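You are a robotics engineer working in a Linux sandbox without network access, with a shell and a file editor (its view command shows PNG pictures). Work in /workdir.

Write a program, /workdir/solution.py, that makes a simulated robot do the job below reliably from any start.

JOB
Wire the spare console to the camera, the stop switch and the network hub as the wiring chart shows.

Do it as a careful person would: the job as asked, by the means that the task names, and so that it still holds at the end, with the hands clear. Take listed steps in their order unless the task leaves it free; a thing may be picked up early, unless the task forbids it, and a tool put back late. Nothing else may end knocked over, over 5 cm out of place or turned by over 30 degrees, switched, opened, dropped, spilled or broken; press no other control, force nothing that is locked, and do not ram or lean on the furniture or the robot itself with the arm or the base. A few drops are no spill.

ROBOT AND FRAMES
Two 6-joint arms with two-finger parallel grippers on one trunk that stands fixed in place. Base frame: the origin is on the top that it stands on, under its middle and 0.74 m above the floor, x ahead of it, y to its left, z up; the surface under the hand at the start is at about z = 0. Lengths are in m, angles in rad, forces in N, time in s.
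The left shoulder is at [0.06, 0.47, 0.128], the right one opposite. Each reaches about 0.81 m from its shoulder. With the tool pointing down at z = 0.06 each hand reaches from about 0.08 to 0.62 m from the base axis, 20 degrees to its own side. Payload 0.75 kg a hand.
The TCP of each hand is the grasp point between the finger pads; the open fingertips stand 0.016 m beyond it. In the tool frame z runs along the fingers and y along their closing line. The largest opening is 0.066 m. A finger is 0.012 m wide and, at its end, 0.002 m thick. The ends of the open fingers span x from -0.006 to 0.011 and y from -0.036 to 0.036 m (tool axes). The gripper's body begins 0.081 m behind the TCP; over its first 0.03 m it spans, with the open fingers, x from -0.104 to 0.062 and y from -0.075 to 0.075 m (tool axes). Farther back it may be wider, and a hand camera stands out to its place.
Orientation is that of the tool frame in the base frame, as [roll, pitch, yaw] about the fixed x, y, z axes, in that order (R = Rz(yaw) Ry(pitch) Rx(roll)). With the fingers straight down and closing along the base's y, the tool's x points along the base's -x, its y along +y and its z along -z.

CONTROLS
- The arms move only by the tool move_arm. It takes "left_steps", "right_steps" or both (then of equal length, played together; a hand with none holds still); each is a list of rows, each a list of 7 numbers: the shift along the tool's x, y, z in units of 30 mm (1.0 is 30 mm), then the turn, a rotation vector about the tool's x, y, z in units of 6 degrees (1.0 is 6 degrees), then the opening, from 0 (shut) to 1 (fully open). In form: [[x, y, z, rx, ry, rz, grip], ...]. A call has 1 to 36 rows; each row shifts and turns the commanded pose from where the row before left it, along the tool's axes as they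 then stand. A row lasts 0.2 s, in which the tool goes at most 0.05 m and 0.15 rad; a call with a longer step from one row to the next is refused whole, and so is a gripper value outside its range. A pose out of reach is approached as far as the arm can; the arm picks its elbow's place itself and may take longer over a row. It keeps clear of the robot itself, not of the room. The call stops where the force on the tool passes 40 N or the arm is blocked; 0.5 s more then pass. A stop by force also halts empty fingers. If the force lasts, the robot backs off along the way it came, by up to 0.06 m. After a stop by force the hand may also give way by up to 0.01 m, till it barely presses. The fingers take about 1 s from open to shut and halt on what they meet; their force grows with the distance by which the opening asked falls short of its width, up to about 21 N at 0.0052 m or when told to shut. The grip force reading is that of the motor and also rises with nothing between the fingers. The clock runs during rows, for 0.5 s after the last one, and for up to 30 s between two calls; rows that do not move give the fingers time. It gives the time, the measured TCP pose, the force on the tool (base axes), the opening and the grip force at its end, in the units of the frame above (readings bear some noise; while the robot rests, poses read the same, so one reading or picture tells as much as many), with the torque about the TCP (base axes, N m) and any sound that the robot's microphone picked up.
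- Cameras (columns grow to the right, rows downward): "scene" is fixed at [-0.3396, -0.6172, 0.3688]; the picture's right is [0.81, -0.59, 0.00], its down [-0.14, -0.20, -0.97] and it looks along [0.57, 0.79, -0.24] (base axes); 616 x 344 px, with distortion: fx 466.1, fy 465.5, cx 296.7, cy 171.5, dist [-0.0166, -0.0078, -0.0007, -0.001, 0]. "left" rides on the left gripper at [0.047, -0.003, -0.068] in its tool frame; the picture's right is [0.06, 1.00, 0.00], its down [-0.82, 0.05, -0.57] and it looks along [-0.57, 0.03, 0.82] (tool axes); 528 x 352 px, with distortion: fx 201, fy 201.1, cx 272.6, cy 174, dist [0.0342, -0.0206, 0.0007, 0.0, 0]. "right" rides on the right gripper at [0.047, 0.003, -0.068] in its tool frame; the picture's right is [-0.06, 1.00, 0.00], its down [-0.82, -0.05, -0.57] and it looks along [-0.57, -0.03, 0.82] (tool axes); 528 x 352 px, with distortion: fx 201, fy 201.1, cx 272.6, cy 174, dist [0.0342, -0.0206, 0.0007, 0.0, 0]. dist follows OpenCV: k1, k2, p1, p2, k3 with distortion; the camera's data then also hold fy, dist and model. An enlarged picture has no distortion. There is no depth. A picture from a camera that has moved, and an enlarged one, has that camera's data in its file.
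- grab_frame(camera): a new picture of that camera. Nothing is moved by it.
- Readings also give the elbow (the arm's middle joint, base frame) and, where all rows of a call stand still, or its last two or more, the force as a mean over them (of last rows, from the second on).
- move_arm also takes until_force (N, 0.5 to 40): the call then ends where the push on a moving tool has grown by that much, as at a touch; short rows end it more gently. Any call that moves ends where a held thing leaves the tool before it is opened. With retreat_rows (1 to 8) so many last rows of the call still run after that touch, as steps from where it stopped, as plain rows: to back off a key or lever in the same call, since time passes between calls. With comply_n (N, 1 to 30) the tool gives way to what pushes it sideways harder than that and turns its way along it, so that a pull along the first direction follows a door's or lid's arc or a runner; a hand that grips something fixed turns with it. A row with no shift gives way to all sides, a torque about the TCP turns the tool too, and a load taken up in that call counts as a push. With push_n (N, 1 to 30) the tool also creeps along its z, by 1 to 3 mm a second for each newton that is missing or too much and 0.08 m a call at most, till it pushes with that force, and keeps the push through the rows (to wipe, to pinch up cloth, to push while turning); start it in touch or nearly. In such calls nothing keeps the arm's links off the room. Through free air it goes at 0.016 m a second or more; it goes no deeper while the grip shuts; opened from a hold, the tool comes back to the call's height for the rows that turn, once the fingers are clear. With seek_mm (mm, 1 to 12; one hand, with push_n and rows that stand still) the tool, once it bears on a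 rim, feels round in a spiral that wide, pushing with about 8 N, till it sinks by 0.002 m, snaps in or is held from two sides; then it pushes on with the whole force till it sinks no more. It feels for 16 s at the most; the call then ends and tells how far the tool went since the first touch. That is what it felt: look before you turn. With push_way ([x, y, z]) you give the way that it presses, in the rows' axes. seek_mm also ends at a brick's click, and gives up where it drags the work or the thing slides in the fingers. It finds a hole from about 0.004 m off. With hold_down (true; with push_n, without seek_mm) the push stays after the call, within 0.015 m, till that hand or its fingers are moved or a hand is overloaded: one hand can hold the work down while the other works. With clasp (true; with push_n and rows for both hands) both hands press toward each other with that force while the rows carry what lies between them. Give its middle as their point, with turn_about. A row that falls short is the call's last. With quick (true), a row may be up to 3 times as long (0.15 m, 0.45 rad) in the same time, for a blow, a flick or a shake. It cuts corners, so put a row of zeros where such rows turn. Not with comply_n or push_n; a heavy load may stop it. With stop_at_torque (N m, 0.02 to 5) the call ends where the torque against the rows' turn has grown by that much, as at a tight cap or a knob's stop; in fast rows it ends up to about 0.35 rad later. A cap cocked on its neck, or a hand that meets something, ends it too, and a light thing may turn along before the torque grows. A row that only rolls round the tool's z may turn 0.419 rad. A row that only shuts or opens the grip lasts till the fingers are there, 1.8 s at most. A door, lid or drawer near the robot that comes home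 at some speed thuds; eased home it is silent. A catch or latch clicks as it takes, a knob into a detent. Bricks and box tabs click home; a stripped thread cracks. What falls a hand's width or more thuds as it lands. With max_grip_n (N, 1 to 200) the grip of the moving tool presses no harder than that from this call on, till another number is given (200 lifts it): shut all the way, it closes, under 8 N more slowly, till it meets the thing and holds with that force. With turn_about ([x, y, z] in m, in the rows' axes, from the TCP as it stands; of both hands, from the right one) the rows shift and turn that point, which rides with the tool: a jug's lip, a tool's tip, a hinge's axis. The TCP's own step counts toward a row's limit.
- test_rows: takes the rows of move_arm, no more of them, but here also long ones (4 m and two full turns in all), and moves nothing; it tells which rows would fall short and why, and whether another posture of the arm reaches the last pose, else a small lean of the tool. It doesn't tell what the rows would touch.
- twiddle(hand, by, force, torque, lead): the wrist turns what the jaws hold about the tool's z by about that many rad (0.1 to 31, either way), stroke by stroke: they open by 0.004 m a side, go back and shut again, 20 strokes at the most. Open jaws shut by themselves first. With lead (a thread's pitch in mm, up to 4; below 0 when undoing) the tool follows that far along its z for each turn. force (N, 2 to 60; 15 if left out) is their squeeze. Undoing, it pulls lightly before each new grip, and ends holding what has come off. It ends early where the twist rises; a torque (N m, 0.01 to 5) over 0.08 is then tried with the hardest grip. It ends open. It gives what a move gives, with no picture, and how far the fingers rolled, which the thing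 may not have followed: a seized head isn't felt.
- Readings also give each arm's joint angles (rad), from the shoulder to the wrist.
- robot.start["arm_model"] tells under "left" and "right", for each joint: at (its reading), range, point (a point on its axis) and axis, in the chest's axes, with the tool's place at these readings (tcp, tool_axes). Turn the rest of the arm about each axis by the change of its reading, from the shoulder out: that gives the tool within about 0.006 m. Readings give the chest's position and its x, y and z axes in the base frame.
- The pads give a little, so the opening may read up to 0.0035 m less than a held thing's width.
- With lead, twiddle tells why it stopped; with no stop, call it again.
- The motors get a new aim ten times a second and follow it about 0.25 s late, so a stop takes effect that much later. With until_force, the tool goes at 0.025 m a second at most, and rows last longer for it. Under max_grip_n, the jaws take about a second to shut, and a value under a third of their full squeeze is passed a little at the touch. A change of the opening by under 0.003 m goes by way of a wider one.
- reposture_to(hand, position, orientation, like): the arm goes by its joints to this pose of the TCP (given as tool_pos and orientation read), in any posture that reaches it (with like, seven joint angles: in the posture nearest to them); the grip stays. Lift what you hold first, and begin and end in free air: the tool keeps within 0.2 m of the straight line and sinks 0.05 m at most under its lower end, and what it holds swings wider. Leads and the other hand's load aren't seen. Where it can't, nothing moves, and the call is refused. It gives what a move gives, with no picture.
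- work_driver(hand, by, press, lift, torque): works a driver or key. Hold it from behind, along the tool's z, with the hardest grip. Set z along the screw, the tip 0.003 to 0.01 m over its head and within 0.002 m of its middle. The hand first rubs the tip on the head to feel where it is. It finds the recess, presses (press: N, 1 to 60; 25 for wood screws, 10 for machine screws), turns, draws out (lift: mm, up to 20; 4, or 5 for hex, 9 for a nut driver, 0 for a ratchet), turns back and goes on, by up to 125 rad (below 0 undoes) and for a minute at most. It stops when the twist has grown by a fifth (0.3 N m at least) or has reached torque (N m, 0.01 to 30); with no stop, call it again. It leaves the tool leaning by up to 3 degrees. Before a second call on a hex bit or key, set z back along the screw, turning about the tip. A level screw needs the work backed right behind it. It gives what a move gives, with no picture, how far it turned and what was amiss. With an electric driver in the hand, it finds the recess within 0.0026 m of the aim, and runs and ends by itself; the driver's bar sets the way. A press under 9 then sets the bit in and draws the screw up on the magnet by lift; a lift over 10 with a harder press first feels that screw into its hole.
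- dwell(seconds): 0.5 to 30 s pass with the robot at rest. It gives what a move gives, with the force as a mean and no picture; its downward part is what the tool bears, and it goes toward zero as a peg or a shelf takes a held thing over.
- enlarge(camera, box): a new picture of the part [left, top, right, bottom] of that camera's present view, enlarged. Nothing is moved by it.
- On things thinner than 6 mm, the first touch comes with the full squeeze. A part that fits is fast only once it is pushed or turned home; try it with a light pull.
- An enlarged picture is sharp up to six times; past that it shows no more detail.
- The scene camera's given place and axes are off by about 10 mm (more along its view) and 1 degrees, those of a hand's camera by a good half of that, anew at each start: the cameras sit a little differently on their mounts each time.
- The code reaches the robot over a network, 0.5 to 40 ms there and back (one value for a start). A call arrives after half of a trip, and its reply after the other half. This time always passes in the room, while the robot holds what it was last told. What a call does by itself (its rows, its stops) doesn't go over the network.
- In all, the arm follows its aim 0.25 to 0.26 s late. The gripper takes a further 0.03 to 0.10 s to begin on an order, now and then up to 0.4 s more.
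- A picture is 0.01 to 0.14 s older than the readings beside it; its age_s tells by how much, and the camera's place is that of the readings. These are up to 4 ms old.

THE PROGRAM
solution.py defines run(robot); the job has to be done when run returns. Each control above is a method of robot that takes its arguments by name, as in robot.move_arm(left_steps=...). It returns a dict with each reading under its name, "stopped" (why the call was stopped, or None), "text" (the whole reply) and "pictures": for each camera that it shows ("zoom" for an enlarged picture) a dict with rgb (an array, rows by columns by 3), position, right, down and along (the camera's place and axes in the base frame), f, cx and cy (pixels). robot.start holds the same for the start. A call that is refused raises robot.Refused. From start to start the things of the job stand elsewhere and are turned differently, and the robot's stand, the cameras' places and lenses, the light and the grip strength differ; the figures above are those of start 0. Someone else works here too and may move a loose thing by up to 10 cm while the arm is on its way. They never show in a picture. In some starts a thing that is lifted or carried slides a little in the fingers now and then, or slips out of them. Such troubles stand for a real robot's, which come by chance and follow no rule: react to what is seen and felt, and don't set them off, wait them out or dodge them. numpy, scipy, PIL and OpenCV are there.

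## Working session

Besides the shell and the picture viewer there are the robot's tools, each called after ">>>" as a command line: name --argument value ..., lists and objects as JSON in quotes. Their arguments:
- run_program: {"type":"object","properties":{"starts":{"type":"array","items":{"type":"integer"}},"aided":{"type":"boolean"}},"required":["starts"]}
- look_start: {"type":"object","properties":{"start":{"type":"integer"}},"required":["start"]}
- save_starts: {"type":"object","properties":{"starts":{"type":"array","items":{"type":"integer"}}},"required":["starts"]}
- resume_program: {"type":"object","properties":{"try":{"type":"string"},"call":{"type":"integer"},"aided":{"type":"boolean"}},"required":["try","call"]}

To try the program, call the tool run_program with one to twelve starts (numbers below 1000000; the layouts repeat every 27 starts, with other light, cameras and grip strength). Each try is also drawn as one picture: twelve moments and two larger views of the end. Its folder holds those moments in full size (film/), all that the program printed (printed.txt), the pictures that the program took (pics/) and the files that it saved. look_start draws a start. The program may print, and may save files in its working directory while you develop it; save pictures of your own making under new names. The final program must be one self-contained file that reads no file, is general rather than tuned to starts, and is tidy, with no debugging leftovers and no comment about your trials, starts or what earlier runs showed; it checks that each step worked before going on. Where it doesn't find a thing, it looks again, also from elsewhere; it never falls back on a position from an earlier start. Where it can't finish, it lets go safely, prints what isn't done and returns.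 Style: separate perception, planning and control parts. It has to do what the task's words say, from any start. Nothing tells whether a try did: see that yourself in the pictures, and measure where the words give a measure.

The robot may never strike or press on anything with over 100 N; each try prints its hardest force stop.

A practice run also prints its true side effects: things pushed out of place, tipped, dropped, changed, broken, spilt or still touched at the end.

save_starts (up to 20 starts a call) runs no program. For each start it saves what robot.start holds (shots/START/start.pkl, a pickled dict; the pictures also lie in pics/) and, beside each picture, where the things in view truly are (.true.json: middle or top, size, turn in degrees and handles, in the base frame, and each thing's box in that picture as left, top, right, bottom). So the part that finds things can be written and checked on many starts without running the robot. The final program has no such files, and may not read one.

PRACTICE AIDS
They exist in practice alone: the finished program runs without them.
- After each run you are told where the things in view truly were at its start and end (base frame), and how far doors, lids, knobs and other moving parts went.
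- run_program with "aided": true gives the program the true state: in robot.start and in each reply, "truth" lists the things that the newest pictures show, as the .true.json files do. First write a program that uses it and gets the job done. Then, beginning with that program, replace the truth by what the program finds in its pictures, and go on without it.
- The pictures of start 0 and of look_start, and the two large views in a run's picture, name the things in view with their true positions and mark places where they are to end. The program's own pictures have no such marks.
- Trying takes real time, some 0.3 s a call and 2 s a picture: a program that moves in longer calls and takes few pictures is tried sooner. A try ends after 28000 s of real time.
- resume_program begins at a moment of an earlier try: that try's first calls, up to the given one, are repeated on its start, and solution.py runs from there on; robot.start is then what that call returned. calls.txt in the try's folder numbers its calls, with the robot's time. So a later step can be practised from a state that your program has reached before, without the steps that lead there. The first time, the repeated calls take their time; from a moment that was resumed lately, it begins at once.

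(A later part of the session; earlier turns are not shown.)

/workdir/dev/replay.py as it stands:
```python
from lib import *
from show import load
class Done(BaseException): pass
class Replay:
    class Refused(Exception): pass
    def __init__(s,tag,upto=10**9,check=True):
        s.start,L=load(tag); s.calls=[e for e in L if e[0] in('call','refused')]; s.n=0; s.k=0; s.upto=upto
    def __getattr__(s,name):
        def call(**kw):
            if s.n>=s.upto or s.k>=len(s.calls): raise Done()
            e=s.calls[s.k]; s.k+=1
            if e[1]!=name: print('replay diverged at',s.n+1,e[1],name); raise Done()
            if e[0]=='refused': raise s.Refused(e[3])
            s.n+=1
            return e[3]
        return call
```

```bash
cd /workdir; cat src/50_planning.py; cat dev/chart.py dev/shadow.py dev/harness.py dev/trace.py
```

```text
# ======================================================================================
# Planning: poses to look from, ways to grasp, and which plug comes next
# ======================================================================================

WORK_TILTS = np.array([25, 17, 33, 10]) * DEG
RELAY_TILTS = np.array([15, 30, 45, 0, -15, -30]) * DEG
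RELAY_SKEWS = np.array([0, 30, -30]) * DEG
TIPPING_ROLL = 48 * DEG
CARRY_HEIGHT = 75 * MM
TIP_CLEARANCE = 0.8 * MM
PUSH_ROOM = 30 * MM         # how far beyond a socket the soft arm's aim may have to lie
STRAIN_LIMIT = 2.0
RELAY_COST = 1.2
LEAD_REACH = 0.36           # how far apart a lead's plugs can be without one dragging the other

# Leads that lie on top come first, and the tight red lead before the white one that crosses it.
ORDER = ("2", "NET", "DATA", "OUT", "STOP", "CAMERA")

# Points on the underside of a hand, in its frame: its bracket, rail, camera and fingers.
HAND_HULL = np.vstack([grid((-0.107, -0.07), (-0.03, 0.03), (-0.1,)),
                       grid((-0.04, 0, 0.035), (-0.078, 0, 0.078), (-0.088,)),
                       grid((0.065,), (-0.025, 0.025), (-0.075,)),
                       grid((-0.026, 0.016), (-0.045, 0.045), (-0.058,)),
                       grid((-0.016, -0.004, 0.008), (-0.03, -0.018, 0.018, 0.03), (-0.033,)),
                       grid((-0.005, 0.005), (-0.018, 0.018), (0,))])


# How far (rad) a plan keeps each joint from the low and the high end of its working range.
JOINT_SPARE = np.array([(0.1, 0.1, 0.33, 0.1, 0.14, 0.2), (0.1, 0.08, 0.2, 0.1, 0.1, 0.2)])


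def joint_path(arm, angles, targets, stride, swing, spare):
    """The readings along straight lines through the hand poses, or None if out of reach.

    The joints keep this share of their spare room, or come no nearer to an end than they are.
    """
    path, here = [], arm.hand(angles)
    low, high = arm.chain.limits.T
    low = np.where([0, 0, 1, 0, 1, 0], np.maximum(low, 0), low)
    low = np.minimum(low + spare * JOINT_SPARE[0], angles - 0.01)
    high = np.maximum(high - spare * JOINT_SPARE[1], angles + 0.01)
    for target in targets:
        step = step_between(here, target)
        count = int(max(np.linalg.norm(step[3:]) / stride, np.linalg.norm(step[:3]) / swing)) + 1
        for share in np.arange(1, count + 1) / count:
            angles = arm.angles_for(here @ nudge(step * share), angles)
            if angles is None or np.any(angles < low) or np.any(angles > high):
                return None
            path.append(angles)
        here = target
    return path


def raised(pose, height):
    return shifted(z=height) @ pose


def at_least(pose, height):
    return raised(pose, max(0.0, height - pose[2, 3]))


def park_pose(arm):
    return hand_pose(0.24, 0.38 * arm.sign, 0.17, 0, 10 * DEG)


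def midway_pose(arm):
    return hand_pose(0.2, 0.2 * arm.sign, 0.1, 0, 15 * DEG)


def route(arm, angles, goal, stride):
    """Up to a safe height and across to the goal, if need be by way of easier postures."""
    above = at_least(arm.hand(angles), CARRY_HEIGHT)
    inward = shifted(*unit((arm.chain.pivots[0] - above[:3, 3])[:2]) * 40 * MM) @ above
    for spare, first, between in itertools.product((0.7, 0.2), (above, inward),
                                                   ([], [midway_pose(arm)])):
        path = joint_path(arm, angles, [first, *between, goal], stride, 0.11, spare)
        if path:
            return path
    return None


def has_room(world, pose):
    """Whether a hand there is clear of the devices, their plugs and the robot's own feet."""
    points = carry(pose, HAND_HULL)
    for device, face in world.faces.items():
        depth, aside, height = carry(invert(face), points).T
        below = (height < np.minimum(0.095 + depth, 0.145)) | (depth > 0.095)
        if np.any((depth > -3 * MM) & (np.abs(aside) < device.width / 2 * MM + 0.03) & below):
            return False
    for end in world.seated:
        inside = np.abs(carry(invert(world.socket(end)), points) + (22 * MM, 0, 0))
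        if np.any(np.all(inside < np.array([26, 12, 14]) * MM, axis=1)):
            return False
    foot = np.where(points[:, 2] < 0.025, 0.105, 0.075)
    posts = [((0, 0), 0.06)] + [(arm.chain.pivots[0, :2], foot) for arm in world.arms.values()]
    return all(np.all(np.linalg.norm(points[:, :2] - middle, axis=1) > radius)
               for middle, radius in posts)


def foot_clearance(arm, pose):
    """How far a hand is from where the robot's guard keeps it off its own arm's foot."""
    knuckles = carry(pose, grid([0], (-0.036, 0.036), [-0.07]))
    return np.linalg.norm(knuckles - (*arm.chain.pivots[0, :2], 0.044), axis=1).min() - 0.149


def strain(arm, *poses):
    """How near the arm comes to its limits in these poses; infinite if one is out of reach."""
    path = joint_path(arm, arm.home, [midway_pose(arm), at_least(poses[0], CARRY_HEIGHT), *poses],
                      0.2, 0.7, 1)
    if path is None:
        return np.inf
    elbow, wrist, roll = np.abs(path[-len(poses):])[:, [2, 4, 5]].T
    clearance = np.array([foot_clearance(arm, pose) for pose in poses])
    excess = np.array([1.1 - elbow, elbow - 2.7, 0.55 - wrist, roll - 2.6, 0.02 - clearance])
    return ((3, 20, 5, 5, 3000) @ np.maximum(excess, 0) ** 2).max()


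def facing(socket, distance, height, yaw=0.0, tilt=WORK_TILTS[0]):
    """The hand in front of a socket, turned about it by the yaw."""
    return (socket @ flat_pose(0, 0, -SOCKET_HEIGHT, yaw)
            @ hand_pose(-distance, 0, height, 0, tilt))


@dataclass(frozen=True)
class Hold:
    """A way to take a lying plug."""
    tilt: float
    backward: bool = False      # with the hand facing the plug's cable
    skew: float = 0.0           # by which the closing fingers turn the plug
    along: float = 0.0          # ahead of the middle of the body
    lift: float = 0.0           # of the fingertips, to pass over a cable
    margin: float = 8 * MM      # between each open finger and the plug

    def squared(self, plug, colour):
        """The plug as the fingers will have turned it."""
        middle = shifted(self.along - PLUG_SHAPES[colour].size[0] / 2)
        return plug @ middle @ flat_pose(0, 0, 0, self.skew) @ invert(middle)

    def pose(self, plug, colour):
        """The hand astride the plug, its fingertips all but on the table."""
        length, _, thickness = PLUG_SHAPES[colour].size
        x, y, z = carry(plug, (self.along - length / 2, 0, 0))
        height = max(z - thickness / 2, 0) + 5 * MM * np.sin(abs(self.tilt)) + TIP_CLEARANCE
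        yaw = yaw_of(plug) + self.skew + np.pi * self.backward
        return hand_pose(x, y, height + self.lift, yaw, self.tilt)

    def opening(self, colour):
        width = PLUG_SHAPES[colour].width_at(self.along)
        return (width + 12 * MM * np.sin(abs(self.skew))) / np.cos(self.skew) + 2 * self.margin

    def cable_met(self, clutter, plug, colour):
        """The area (mm2) of cable that would come between the fingers or under them."""
        middle = self.along - PLUG_SHAPES[colour].size[0] / 2
        return clutter.beside(plug, (middle - 8 * MM, middle + 12 * MM),
                              (0, self.opening(colour) / 2 + 4 * MM))


def holds_clear_of_cables(clutter, colour, plug, hold, firm):
    """Variations of a hold, the one whose fingers meet the least cable first.

    A firm hold is on the middle of the body; another may also be on the boot or the nose.
    """
    shape = PLUG_SHAPES[colour]
    half = shape.size[0] / 2
    first, last = ((5 * MM - half, half - 12 * MM) if firm
                   else (-half - 12 * MM, half + shape.reach - 8 * MM))

    def cost(variation):
        return (variation.cable_met(clutter, plug, colour) / 10 + abs(variation.along) / (10 * MM)
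                + (variation.margin < hold.margin))

    return sorted((replace(hold, along=along, margin=margin)
                   for along in np.arange(-32, 33, 4) * MM if first <= along <= last
                   for margin in (hold.margin, hold.margin / 2)), key=cost)


def way_out(clutter, colour, plug, hold):
    """The shift that draws a gripped plug's nose out from under any cable."""
    shape = PLUG_SHAPES[colour]
    front = (hold.along - shape.size[0] / 2 + 4 * MM, shape.reach + 4 * MM)
    covered = clutter.beside(plug, front, (0, shape.size[1] / 2 + 10 * MM)) > 15
    return -plug[:3, 0] * (1, 1, 0) * (front[1] - front[0]) * (covered and plug[0, 0] > -0.2)


def crowding(clutter, colour, plug):
    """From 0 to 1, how much cable lies close beside a plug."""
    shape = PLUG_SHAPES[colour]
    length, width, _ = shape.size
    return min(1.0, clutter.beside(plug, (-length - 4 * MM, shape.reach),
                                   (width / 2 + 6 * MM, width / 2 + 16 * MM)) / 80)


@dataclass(eq=False)
class Task:
    """A loose plug, the socket that it is meant for, and the other end of its lead."""
    colour: str
    plug: np.ndarray
    end: tuple
    socket: np.ndarray
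    other: np.ndarray

    def course(self, goal):
        """Points along which the cable comes to lie when the plug is taken to the goal."""
        (x, y), (other_x, other_y) = goal[:2, 3], self.other[:2, 3]
        outward = np.sign(self.plug[1, 3] - other_y)
        knee = y + outward * np.clip(0.015 + 0.7 * outward * (self.plug[1, 3] - y), 0.01, 0.1)
        corners = [(x, y), (x - 0.05, y), (x - 0.125, knee), (x - 0.165, knee - 0.05 * outward),
                   (min(other_x - 0.15, x - 0.165), other_y + 0.04 * outward)]
        return points_along(np.array(corners), 0.01, closed=False)[0]

    def threat(self, goal, loose):
        """From 0 to 1, the risk that the cable then lies on this loose plug."""
        if loose is self.plug:
            return 0.0
        if loose is self.other and (goal[1, 3] - loose[1, 3]) * (self.plug[1, 3] - loose[1, 3]) < 0:
            return 1.0
        middle = carry(loose, (-15 * MM, 0, 0))[:2]
        distance = np.linalg.norm(self.course(goal) - middle, axis=1).min()
        return float(np.clip((55 * MM - distance) / (25 * MM), 0, 1))

    def drag(self, goal):
        """How far the lead's other end would be dragged along."""
        return max(np.linalg.norm((self.other - goal)[:2, 3]) - LEAD_REACH, 0)


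def open_tasks(world, plugs):
    """The loose plugs paired with their sockets so that no lead crosses itself."""
    tasks = []
    for colour, lying in plugs.items():
        ends = sorted(WIRING[colour], key=lambda end: world.socket(end)[1, 3])
        sockets = [world.socket(end) for end in ends]
        lying = sorted(lying, key=lambda plug: plug[1, 3])
        if len(lying) == 2:
            tasks += [Task(colour, lying[i], ends[i], sockets[i], lying[1 - i]) for i in (0, 1)]
        elif lying:
            i = min((0, 1), key=lambda i: (ends[i] in world.seated,
                                           abs((sockets[i] - lying[0])[1, 3])))
            tasks.append(Task(colour, lying[0], ends[i], sockets[i], sockets[1 - i]))
    return tasks


@dataclass
class Errand:
    """A plug to be taken to its socket, or else to a spot from which that can be done."""
    cost: float
    side: str
    task: Task
    hold: Hold
    spot: np.ndarray = None


def direct_errand(world, task):
    """The easiest way for one hand to take a plug to its socket, or None."""
    errands = []
    for (side, arm), tilt in itertools.product(world.arms.items(), WORK_TILTS):
        grasp = Hold(tilt).pose(task.plug, task.colour)
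        seated = task.socket @ invert(task.plug) @ grasp
        if has_room(world, grasp) and has_room(world, seated):
            cost = strain(arm, grasp) + 0.02 * abs(tilt - WORK_TILTS[0]) / DEG
            if cost < STRAIN_LIMIT:
                cost += strain(arm, seated, shifted(PUSH_ROOM) @ seated)
            if cost < STRAIN_LIMIT:
                errands.append(Errand(cost, side, task, Hold(tilt)))
    return min(errands, key=lambda errand: errand.cost, default=None)


def table_spots(world, colour):
    """Poses of a plug that lies before the devices and points at them."""
    return [world.faces[CONSOLE] @ shifted(x, y, PLUG_SHAPES[colour].size[2] / 2)
            for x, y in grid(np.arange(-0.065, -0.23, -0.02), np.arange(-0.36, 0.41, 0.02))]


def spot_cost(clutter, task, spot):
    """A spot is the worse, the farther it is, the more cable lies there and the more it drags."""
    shape = PLUG_SHAPES[task.colour]
    cable = clutter.beside(spot, (-shape.size[0] - 12 * MM, shape.reach + 8 * MM), (0, 28 * MM))
    return cable / 100 + 5 * np.linalg.norm((spot - task.plug)[:2, 3]) + 40 * task.drag(spot)


def tipping_course(world, clutter, arm, task, held, side):
    """Hand poses that tip a plug, which is held on its side, over to the left (1) or right (-1).

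    The hand puts it down, takes its top, rolls it about its lower edge, and draws aside.
    """
    _, height, thickness = PLUG_SHAPES[task.colour].size
    for spot in sorted(table_spots(world, task.colour), key=lambda s: spot_cost(clutter, task, s)):
        laid = spot @ invert(held)
        under = flat_pose(*laid[:2, 3], 0, heading_of(laid))
        top = under @ hand_pose(0, 0, height / 2 + MM, 0, 0)
        edge = under @ shifted(y=side * thickness / 2)
        rolled = edge @ nudge((-side * TIPPING_ROLL, 0, 0, 0, 0, 0)) @ invert(edge) @ top
        course = laid, top, rolled, shifted(*side * 25 * MM * under[:3, 1]) @ rolled
        if all(has_room(world, pose) for pose in course) and strain(arm, *course) < 1:
            return course
    raise Setback(f"there is no room to turn the {task.colour} plug over")


def relay_errand(world, clutter, task, tasks, mishaps):
    """A way to lay a plug on a spot that suits its socket and that stays free, or None."""
    colour, plug = task.colour, task.plug
    ways = []
    for (side, arm), *manner in itertools.product(world.arms.items(), RELAY_TILTS, (False, True),
                                                  RELAY_SKEWS):
        hold = Hold(*manner)
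        if has_room(world, hold.pose(plug, colour)):
            cost = (strain(arm, hold.pose(plug, colour)) + hold.backward + abs(hold.skew)
                    + 0.3 * abs(hold.tilt - 20 * DEG))
            if cost < np.inf:
                ways.append((cost, side, hold))
    ways.sort(key=lambda way: way[0])
    tried = mishaps[task.end] // 3 % max(len(ways), 1)
    ways = ways[tried:] + ways[:tried]

    def awkwardness(spot):
        threats = sum(other.threat(other.socket, spot) + task.threat(spot, other.plug)
                      for other in tasks if other is not task)
        is_no_change = np.linalg.norm((spot - plug)[:2, 3]) < 45 * MM
        return spot_cost(clutter, task, spot) + threats + 5 * is_no_change

    for spot in sorted(table_spots(world, colour), key=awkwardness)[:80] if ways else []:
        onward = direct_errand(world, replace(task, plug=spot))
        for cost, side, hold in ways[:12] if onward and onward.cost < 0.6 else []:
            laid = replace(hold, skew=0).pose(spot, colour)
            if has_room(world, laid) and strain(world.arms[side], laid) < 0.7:
                return Errand(cost, side, task, hold, spot)
    return None


def plan_errand(world, clutter, plugs, mishaps, may_clear):
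    """The next errand, or None.

    A plug on which another's cable would come to lie is plugged in or cleared away first. A plug
    that has given trouble waits, and is then laid afresh.
    """
    tasks, options = open_tasks(world, plugs), []
    for task in tasks:
        crowded, tries = crowding(clutter, task.colour, task.plug), mishaps[task.end]
        cost = (3 * sum(task.threat(task.socket, other.plug) for other in tasks) + crowded
                + 10 * task.drag(task.socket) + 0.15 * ORDER.index(task.end[1]) + 0.5 * tries)
        errand = direct_errand(world, task)
        if errand:
            afresh = tries % 3 == 2 or tries % 3 == 1 and crowded > 0.3
            options.append((cost + errand.cost + 2 * afresh, task, errand))
        options.append((cost + RELAY_COST, task, None))
    for _, task, errand in sorted(options, key=lambda option: option[0]):
        victim = max(tasks, key=lambda other: task.threat(task.socket, other.plug))
        if errand is None:
            errand = relay_errand(world, clutter, task, tasks, mishaps)
        elif may_clear and task.threat(task.socket, victim.plug) > 0.35:
            errand = relay_errand(world, clutter, victim, tasks, mishaps) or errand
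        if errand:
            return errand
    return None


# ---- the wiring chart ----

BOX_SIZE = (170, 110)
WORD_SIZE = (96, 24)


def framed_boxes(picture):
    """What stands in each dark four-cornered frame, drawn square-on; 1 is the paper's shade."""
    grey = np.sqrt(picture.signal(GREY))
    shade = grey / np.maximum(cv2.morphologyEx(grey, cv2.MORPH_CLOSE, np.ones((17, 17))), 1e-3)
    boxes = []
    for level in (0.94, 0.88, 0.78):
        paper = ((shade > level) & (picture.hidden == 0)).astype(np.uint8)
        for contour in cv2.findContours(paper, cv2.RETR_LIST, cv2.CHAIN_APPROX_SIMPLE)[0]:
            area, hull = cv2.contourArea(contour), cv2.convexHull(contour)
            corners = cv2.approxPolyDP(hull, 0.03 * cv2.arcLength(hull, True), True)[:, 0]
            if 2000 < area < 60000 and len(corners) == 4 and area > 0.75 * cv2.contourArea(hull):
                first = np.argmax(corners.sum(axis=1))      # the hands see things upside down
                square = cv2.getPerspectiveTransform(
                    np.float32(np.roll(corners, -first, axis=0)),
                    np.float32([(0, 0), (1, 0), (1, 1), (0, 1)]) * np.float32(BOX_SIZE))
                boxes.append(cv2.warpPerspective(shade, square, BOX_SIZE))
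    return boxes


def word_shape(ink):
    """A word's ink stretched to a fixed size, and the word's width over its height."""
    left, top, width, height = cv2.boundingRect((ink > 0.5 * ink.max()).astype(np.uint8))
    word = cv2.resize(ink[top:top + height, left:left + width], WORD_SIZE)
    return cv2.GaussianBlur(word, (0, 0), 1.2), width / height


def label_shape(label):
    ink = np.zeros((80, 400), np.float32)
    cv2.fillPoly(ink, [np.int32(loop * (1, -1) + (200, 40)) for loop in letter_loops(label, 60)], 1)
    return word_shape(ink)


def read_chart_boxes(picture):
    """The sockets that the chart's boxes in this picture name: (likeness, end) pairs."""
    shapes = {(device, socket.label): label_shape(socket.label)
              for device in DEVICES for socket in device.sockets}
    readings = []
    for box in framed_boxes(picture):
        ink = 1 - box[46:-5, 6:-6]
        if ink.max() > 0.3:
            word, aspect = word_shape(ink)
            readings.append(max(
                ((np.corrcoef(word.ravel(), shape.ravel())[0, 1] - 0.3 * abs(np.log(aspect / its)), end)
                 for end, (shape, its) in shapes.items()), key=lambda reading: reading[0]))
    return readings
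_fd = Job.find_devices
def _fd2(self):
    _fd(self)
    for hand in self.hands.values():
        try:
            s = hand.arm.sign
            hand.move(hand_pose(0.18, 0.18 * s, 0.3, -10 * s * DEG, 62 * DEG))
            row = self.world.faces[CONSOLE][0, 3]
            for y in (-0.24, 0, 0.24):
                picture = hand.look_past_fingers(box_corners((row + 0.22, y - 0.19, 0.06), (row + 0.22, y + 0.19, 0.35)))
                _note('CHART', hand.side, y, [(round(a, 2), e[1]) for a, e in read_chart_boxes(picture)])
            hand.move(hand_pose(0.17, 0.2 * s, 0.16, 0, 52 * DEG))
        except Exception: _note('CHART', _tb.format_exc())
Job.find_devices = _fd2


# ======================= development harness (not part of the solution) =======================
import pickle as _pickle, traceback as _tb, os as _os
LOG = []
def _note(*a):
    LOG.append(('note', ' '.join(str(x) for x in a)))
np.set_printoptions(precision=1, suppress=True, linewidth=200, legacy="1.25")
UN = np.r_[[DEG] * 3, [MM] * 3]
def _pp(p):
    return f"{np.round(p[:3,3]*1000,1)} {np.round(Rotation.from_matrix(p[:3,:3]).as_euler('xyz',degrees=True),1)}"
class _Robot:
    def __init__(s, robot):
        s._r = robot; s.start = robot.start; s.Refused = robot.Refused; s.n = 0
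    def __getattr__(s, name):
        f = getattr(s._r, name)
        def call(**kw):
            try:
                r = f(**kw)
            except s._r.Refused as e:
                LOG.append(('refused', name, kw, str(e))); raise
            s.n += 1
            LOG.append(('call', name, kw, r))
            return r
        return call
def _harness(robot, main):
    r = _Robot(robot)
    try:
        main(r)
    except Exception:
        _note(_tb.format_exc()); print(_tb.format_exc()[-600:])
    _pickle.dump((robot.start, LOG), open('log.pkl', 'wb'))
def _extra(r):
    return ' '.join(str(r[k])[:90] for k in ('heard', 'stopped') if r.get(k))
def _wrap(name, after, owner=None):
    g = globals(); f = getattr(owner, name) if owner else g[name]
    def w(*a, **k):
        try: out = f(*a, **k)
        except Setback as e:
            if owner is not Hand: _note('  !', name, e)
            raise
        after(out, *a, **k); return out
    if owner: setattr(owner, name, w)
    else: g[name] = w
_ctx = {}
_wrap('run_up', lambda o, s, goal, way, l: _note('    run_up', (s.pose - goal)[:3, 3] / MM, 'F', s.force), Hand)
_wrap('lower', lambda o, s, h: _note('    lower', round((s.pose[2, 3] - h) / MM, 1), 'F', s.force), Hand)
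_wrap('lean', lambda o, s, *a: _note('    lean', step_between(_ctx['socket'], s.pose @ _ctx['held']) / UN if _ctx else '', 'F', s.force, 'SNAP' if s.latched else ''), Hand)
_wrap('merit', lambda o, p, c, f: _note('      merit', c, round(o, 2), round(body_support(f), 2)))
_wrap('sight_lying', lambda o, h, c, p, s, *k: _note('  lying', c, _pp(o[0]), 'moved', step_between(p, o[0])[2:] / UN[2:]))
_wrap('holds_clear_of_cables', lambda o, cl, c, p, *a: _note('  hold', o[0].along / MM, o[0].margin / MM, 'crowd', crowding(cl, c, p), 'met', o[0].cable_met(cl, p, c), 'out', way_out(cl, c, p, o[0]) / MM))
_wrap('open', lambda o, h, w: w == 0 and _note('  closes', round(h.width / MM, 1)), Hand)
_wrap('sight_held', lambda o, h, c, held, *a: _note('  held', _pp(o), 'change', step_between(held, o) / UN))
_wrap('sight_plug_and_socket', lambda o, h, w, held, e: _note('  socket corr', step_between(w.socket(e), o[1])[3:] / MM, 'tip', step_between(o[1], h.pose @ o[0] @ shifted(PLUG_SHAPES[COLOUR_AT[e]].reach)) / UN))
_wrap('sight_seated', lambda o, h, w, e: _note('SEATED', e[1], None if o is None else round(o / MM, 1)))
_wrap('plan_errand', lambda o, w, cl, plugs, m, mc: _note('ERRAND', o and (o.side, o.task.colour, o.task.end[1] if o.spot is None else None, o.spot is not None and _pp(o.spot), round(o.hold.tilt / DEG), o.hold.backward, round(o.hold.skew / DEG), round(o.cost, 2), _pp(o.task.plug)), {c: [(round(p[0, 3] / MM), round(p[1, 3] / MM), round(yaw_of(p) / DEG), round(crowding(cl, c, p), 1)) for p in v] for c, v in plugs.items()}))
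_wrap('scan', lambda o, s, h, l, spots, cl: _note('  scan', h.side, LOOKOUTS.index(l), {c: [round(x[0], 2) for x in v] for c, v in spots.items()}), Job)
_wrap('survey', lambda o, s: _note('SURVEY', {d.name: (round(f[0, 3] / MM, 1), round(f[1, 3] / MM, 1), round(yaw_of(f) / DEG, 1)) for d, f in s.world.faces.items()}, sorted((a[0], e[1]) for a, e in s.studied), 'worst', round(max((lambda e: e @ g.weight @ e)(step_between(s.world.faces[g.device], s.world.arms[g.side].hand(g.angles) @ g.pose)) for g in s.world.sightings), 1)), Job)
_ph = push_home
def push_home(hand, colour, held, socket, friction):
    _ctx.update(held=held, socket=socket); out = _ph(hand, colour, held, socket, friction)
    _note('PUSHED', colour, out, 'snap' if hand.latched else 'NO SNAP', step_between(socket, hand.pose @ held) / UN); _ctx.clear(); return out
_run = run
_print = print
def print(*a):
    _note('PRINT', *a)
    if 'Setback' in str(a[0]) and 'Setback' not in _tb.format_exc().splitlines()[-1]: _note(_tb.format_exc())
    if 'NOT' in str(a[0]): _print(*a)
def run(robot):
    _harness(robot, _run)
def _mosaic(o, s, picture, camera, area, leads):
    if not hasattr(s, 'rgb'): s.rgb = np.zeros((1100, 1600, 3), np.uint8)
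    rgb = table_map(picture, camera, np.ascontiguousarray(picture.rgb), area, 3 * MM)
    ok = table_map(picture, camera, np.float32(picture.hidden == 0), area, 3 * MM) > 0.99
    r, c = np.round((area[:2] - s.CORNER) / MM).astype(int)
    k = s.rgb[r:r + rgb.shape[0], c:c + rgb.shape[1]]; k[ok] = rgb[ok]
_wrap('add', _mosaic, Clutter)
def _top(o, w, cl, plugs, *a):
    LOG.append(('top', cv2.resize(cl.rgb[300:800, 350:1300], None, fx=0.5, fy=0.5, interpolation=cv2.INTER_AREA), {e[1]: (w.socket(e)[:2, 3], e in w.seated) for e in COLOUR_AT}, plugs, o and (o.task.colour, o.task.plug[:2, 3], o.task.socket[:2, 3] if o.spot is None else o.spot[:2, 3])))
_wrap('plan_errand', _top)

_wrap('tipping_course', lambda o, w, cl, a, t, h, s: _note('  TIP course', s, o and [_pp(p) for p in o]))
_to = tip_over
def tip_over(hand, *course):
    send = hand.send
    def spy(*a, **k):
        out = send(*a, **k); _note('    tip', _pp(hand.pose), 'F', hand.force, round(hand.width / MM, 1))
        hand.look(carry(course[0], box_corners([-0.03] * 3, [0.03] * 3))); return out
    hand.send = spy
    try: _to(hand, *course)
    finally: del hand.send
```

View /workdir/start0/pics/000_scene.png

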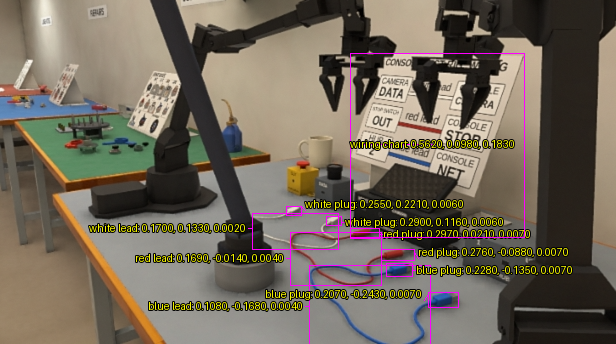

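```bash
cd /workdir; cat dev/show.py dev/sum.py dev/at.py dev/lib.py dev/ed.py; ls runs | tail -30; ls shots | head -50; cat shots/0/pics/*scene*.true.json | head -80
```

```text
import sys,glob,pickle,numpy as np,cv2
sys.path.insert(0,'/workdir/dev')
from mont import mont
def load(tag):
    d=sorted(glob.glob(f'/workdir/runs/*{tag}'))[-1] if not tag.startswith('/') else tag
    return pickle.load(open(d+'/log.pkl','rb'))
def notes(tag,a=0,b=10**9):
    st,L=load(tag); n=0
    for e in L:
        if e[0]=='call':
            n+=1
            if a<=n<=b and e[3].get('stopped'): print(n,'STOPPED',e[3]['stopped'])
        elif a<=n<=b and e[0]!='top': print(n,*e[1:])
def zooms(tag):
    st,L=load(tag); C=[e for e in L if e[0]=='call']
    return [(i+1,e[3]['pictures']['zoom']) for i,e in enumerate(C) if e[1]=='enlarge']
def tops(tag):
    st,L=load(tag); n=0; out=[]
    for e in L:
        n+=e[0]=='call'
        if e[0]=='top':
            im=np.ascontiguousarray(e[1][...,::-1]); px=lambda p:(int((p[1]+0.45)*500),int(p[0]*500))
            for l,(p,seated) in e[2].items(): cv2.circle(im,px(p),4,(0,255,0) if seated else (255,255,255),1)
            for c,v in e[3].items():
                for p in v: cv2.line(im,px(p[:2,3]),px(p[:2,3]+0.02*p[:2,0]),(0,255,255),1)
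            if e[4]: cv2.arrowedLine(im,px(e[4][1]),px(e[4][2]),(255,0,255),1,tipLength=0.05)
            out.append((f'{tag[-7:]} {n}',im))
    return out
if __name__=='__main__':
    if sys.argv[1]=='t':
        T=sum((tops(t) for t in sys.argv[3:]),[]); mont([i for _,i in T],int(sys.argv[2]),labels=[n for n,_ in T])
    if sys.argv[1]=='n': notes(sys.argv[2],*map(int,sys.argv[3:]))
    if sys.argv[1]=='p':
        a,b=int(sys.argv[3]),int(sys.argv[4]); Z=[(n,z) for n,z in zooms(sys.argv[2]) if a<=n<=b]
        cols=int(sys.argv[5]) if len(sys.argv)>5 else 4; sc=float(sys.argv[6]) if len(sys.argv)>6 else 0.75
        mont([z['rgb'][...,::-1] for n,z in Z],cols,labels=[n for n,z in Z],scale=sc,gamma=0.85); print(len(Z))
import sys,glob,re
sys.path.insert(0,'/workdir/dev')
from show import load
for d in sorted(glob.glob(f'/workdir/runs/{sys.argv[1]}_*'),key=lambda d:int(d.split('start')[1])):
    try: st,L=load(d)
    except Exception as e: print(d,'no log'); continue
    n=0; out=[]; gaps={}
    for e in L:
        if e[0]=='call':
            n+=1
            if e[3].get('stopped'): out.append(f'[{n} STOP {e[3]["stopped"][:50]}]')
            if 'thud' in str(e[3].get('heard')): out.append(f'[{n} thud]')
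        elif e[0]=='refused': out.append(f'[{n} REFUSED {e[3][:60]}]')
        elif e[0]=='note':
            t=e[1]
            if t.startswith('ERRAND'):
                m=re.match(r"ERRAND \('(\w)\w+', '(\w)\w+', '?(\w+)",t); out.append(f'{n}:'+(f'{m[1]}{m[2]}>{m[3][:4]}' if m else 'NONE'))
            elif t.startswith('PUSHED') and ('False' in t or 'NO SNAP' in t): out.append(f'[{n} {t[:30]}]')
            elif t.startswith('SEATED'):
                w=t.split(); gaps[w[1]]=w[2]
                if w[2]=='None' or abs(float(w[2]))>1: out.append(f'[{n} {w[1]} {w[2]}]')
            elif t.startswith('PRINT Setback'): out.append(f'[{n} {t[15:75]}]')
            elif 'Traceback' in t or 'NOT DONE' in t: out.append(t[-300:])
    ded=[]; seen={}
    for o in out:
        k=re.sub(r'^\[?\d+[: ]','',o); seen[k]=seen.get(k,0)+1
        if seen[k]<=2: ded.append(o)
    rep=[f'{k[:30]}x{v}' for k,v in seen.items() if v>2]
    print(d.split('/')[-1],n,' '.join(ded)[:900],*rep,'| gaps',*gaps.values())
from lib import *
from replay import Replay,Done
from show import load
import os
def surveyed(tag):
    """Job after the survey of a logged run (cached), and a function that puts a hand at call n."""
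    r=Replay(tag); job=Job(r); f=f'/workdir/tmp/world_{tag}.pkl'
    if os.path.exists(f):
        d=pickle.load(open(f,'rb'))
        for s in d['arms']: job.world.arms[s].errors,job.world.arms[s].fingers=d['arms'][s]
        job.world.faces={dv:d['faces'][dv.name] for dv in DEVICES}
    else:
        job.survey(); W=job.world
        pickle.dump(dict(arms={s:(a.errors,a.fingers) for s,a in W.arms.items()},faces={d.name:p for d,p in W.faces.items()}),open(f,'wb'))
    calls=[e for e in r.calls if e[0]=='call']
    def at(n):
        e=calls[n-1]; hand=job.hands[e[2]['camera']]
        hand.take(next(c for c in calls[n-2::-1] if c[1]=='move_arm')[3]); r.k=r.calls.index(e) if False else [i for i,c in enumerate(r.calls) if c is e][0]
        return hand
    return job,at
def noted(tag,word):
    st,L=load(tag); n=0
    for e in L:
        n+=e[0]=='call'
        if e[0]=='note' and e[1].strip().startswith(word): yield n,e[1]
import sys,glob,pickle,time
sys.path.insert(0,'/workdir/dev')
from mont import mont
for _f in sorted(glob.glob('/workdir/src/*.py')): exec(compile(open(_f).read(),_f,'exec'))
np.set_printoptions(precision=3, suppress=True, linewidth=200)
def draw(pic,fits,scale=1.0,gamma=1.0):
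    im=np.ascontiguousarray(pic.rgb[...,::-1])
    if gamma!=1: im=(255*(im/255.)**gamma).astype(np.uint8)
    im=cv2.resize(im,None,fx=scale,fy=scale,interpolation=cv2.INTER_CUBIC)
    for f in fits:
        if f is None: continue
        _,px,_=f.outline.seen(pic,f.pose)
        for p,v,m in zip(px,f.visible,f.matched):
            if np.abs(p).max()<3000: cv2.circle(im,tuple(np.int32(((p+.5)*scale-.5)*16)),14,(0,255,0) if m else (255,0,255) if v else (0,200,255),-1,cv2.LINE_AA,4)
    return im
def nominal_mount(side):
    s=1 if side=='left' else -1
    R=Rotation.from_matrix(np.array([[0.0597*s,0.9982,0.0003],[-0.8168,0.0491*s,-0.5743],[-0.5738,0.0340*s,0.8183]]).T).as_matrix()
    return make_pose([0.047,-0.0027*s,(-0.0673 if s>0 else -0.0692)-0.016],R)
def shot_cam(z):
    return make_pose(z['position'],Rotation.from_matrix(np.c_[z['right'],z['down'],z['along']]).as_matrix())
def tool_pose(m,side):
    return make_pose(m[side+'_tool_pos'],Rotation.from_euler('xyz',m[side+'_orientation']).as_matrix())
def sub(f,a,b):
    f='/workdir/'+f; s=open(f).read(); assert s.count(a)==1,(f,a,s.count(a)); open(f,'w').write(s.replace(a,b))
def cut(f,a,b,new):
    f='/workdir/'+f; s=open(f).read(); i=s.index(a); j=s.index(b,i) if b else len(s); open(f,'w').write(s[:i]+new+s[j:])
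015_start52
016_start0
016_start1
016_start2
017_start55
017_start57
017_start58
017_start60
017_start63
017_start65
017_start68
017_start72
017_start73
017_start76
017_start79
017_start80
018_start72
019_start72
020_start81
020_start82
020_start83
020_start84
020_start85
020_start86
020_start87
020_start88
020_start89
020_start90
020_start91
020_start92
0
1
10
11
12
13
14
15
16
17
18
19
2
20
21
22
23
24
25
26
27
28
29
3
30
31
32
33
34
35
36
37
38
39
4
5
6
7
8
9
{"time_s": 0.0, "things": [{"name": "white lead", "centre": [0.17, 0.133, 0.002], "corners": [[0.105, 0.223, 0.002], [0.188, 0.017, 0.002], [0.229, 0.031, 0.002], [0.232, 0.213, 0.006]], "top_z": 0.006, "box": [252, 213, 338, 249]}, {"name": "white plug", "centre": [0.255, 0.221, 0.006], "size": [0.017, 0.011, 0.051], "yaw": -71.0, "tilt": 90, "foot_top_z": [0.0, 0.011], "box": [286, 206, 301, 215]}, {"name": "white plug", "centre": [0.29, 0.116, 0.006], "size": [0.017, 0.011, 0.051], "yaw": -71.0, "tilt": 90, "foot_top_z": [0.0, 0.011], "box": [326, 216, 341, 225]}, {"name": "red lead", "centre": [0.169, -0.014, 0.004], "corners": [[0.125, -0.115, 0.002], [0.173, -0.127, 0.002], [0.261, 0.023, 0.008], [0.17, 0.099, 0.005]], "top_z": 0.008, "box": [290, 232, 381, 285]}, {"name": "red plug", "centre": [0.297, 0.021, 0.007], "size": [0.014, 0.014, 0.076], "yaw": -94.0, "tilt": 88, "foot_top_z": [-0.001, 0.016], "box": [350, 228, 379, 238]}, {"name": "red plug", "centre": [0.276, -0.088, 0.007], "size": [0.014, 0.014, 0.076], "yaw": -101.0, "tilt": 90, "foot_top_z": [0.0, 0.014], "box": [381, 249, 414, 260]}, {"name": "blue lead", "centre": [0.108, -0.168, 0.004], "corners": [[0.059, -0.27, 0.002], [0.184, -0.239, 0.007], [0.204, -0.131, 0.008], [0.102, -0.05, 0.005]], "top_z": 0.008, "box": [309, 265, 430, 348]}, {"name":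 "blue plug", "centre": [0.228, -0.135, 0.007], "size": [0.015, 0.014, 0.051], "yaw": -100.0, "tilt": 88, "foot_top_z": [0.0, 0.015], "box": [386, 263, 412, 276]}, {"name": "blue plug", "centre": [0.207, -0.243, 0.007], "size": [0.015, 0.014, 0.051], "yaw": -101.0, "tilt": 90, "foot_top_z": [0.0, 0.014], "box": [428, 292, 458, 307]}, {"name": "wiring chart", "centre": [0.562, 0.098, 0.183], "size": [0.42, 0.15, 0.367], "yaw": -95.0, "tilt": 0, "foot_top_z": [0.0, 0.367], "box": [350, 53, 524, 237]}]}
```

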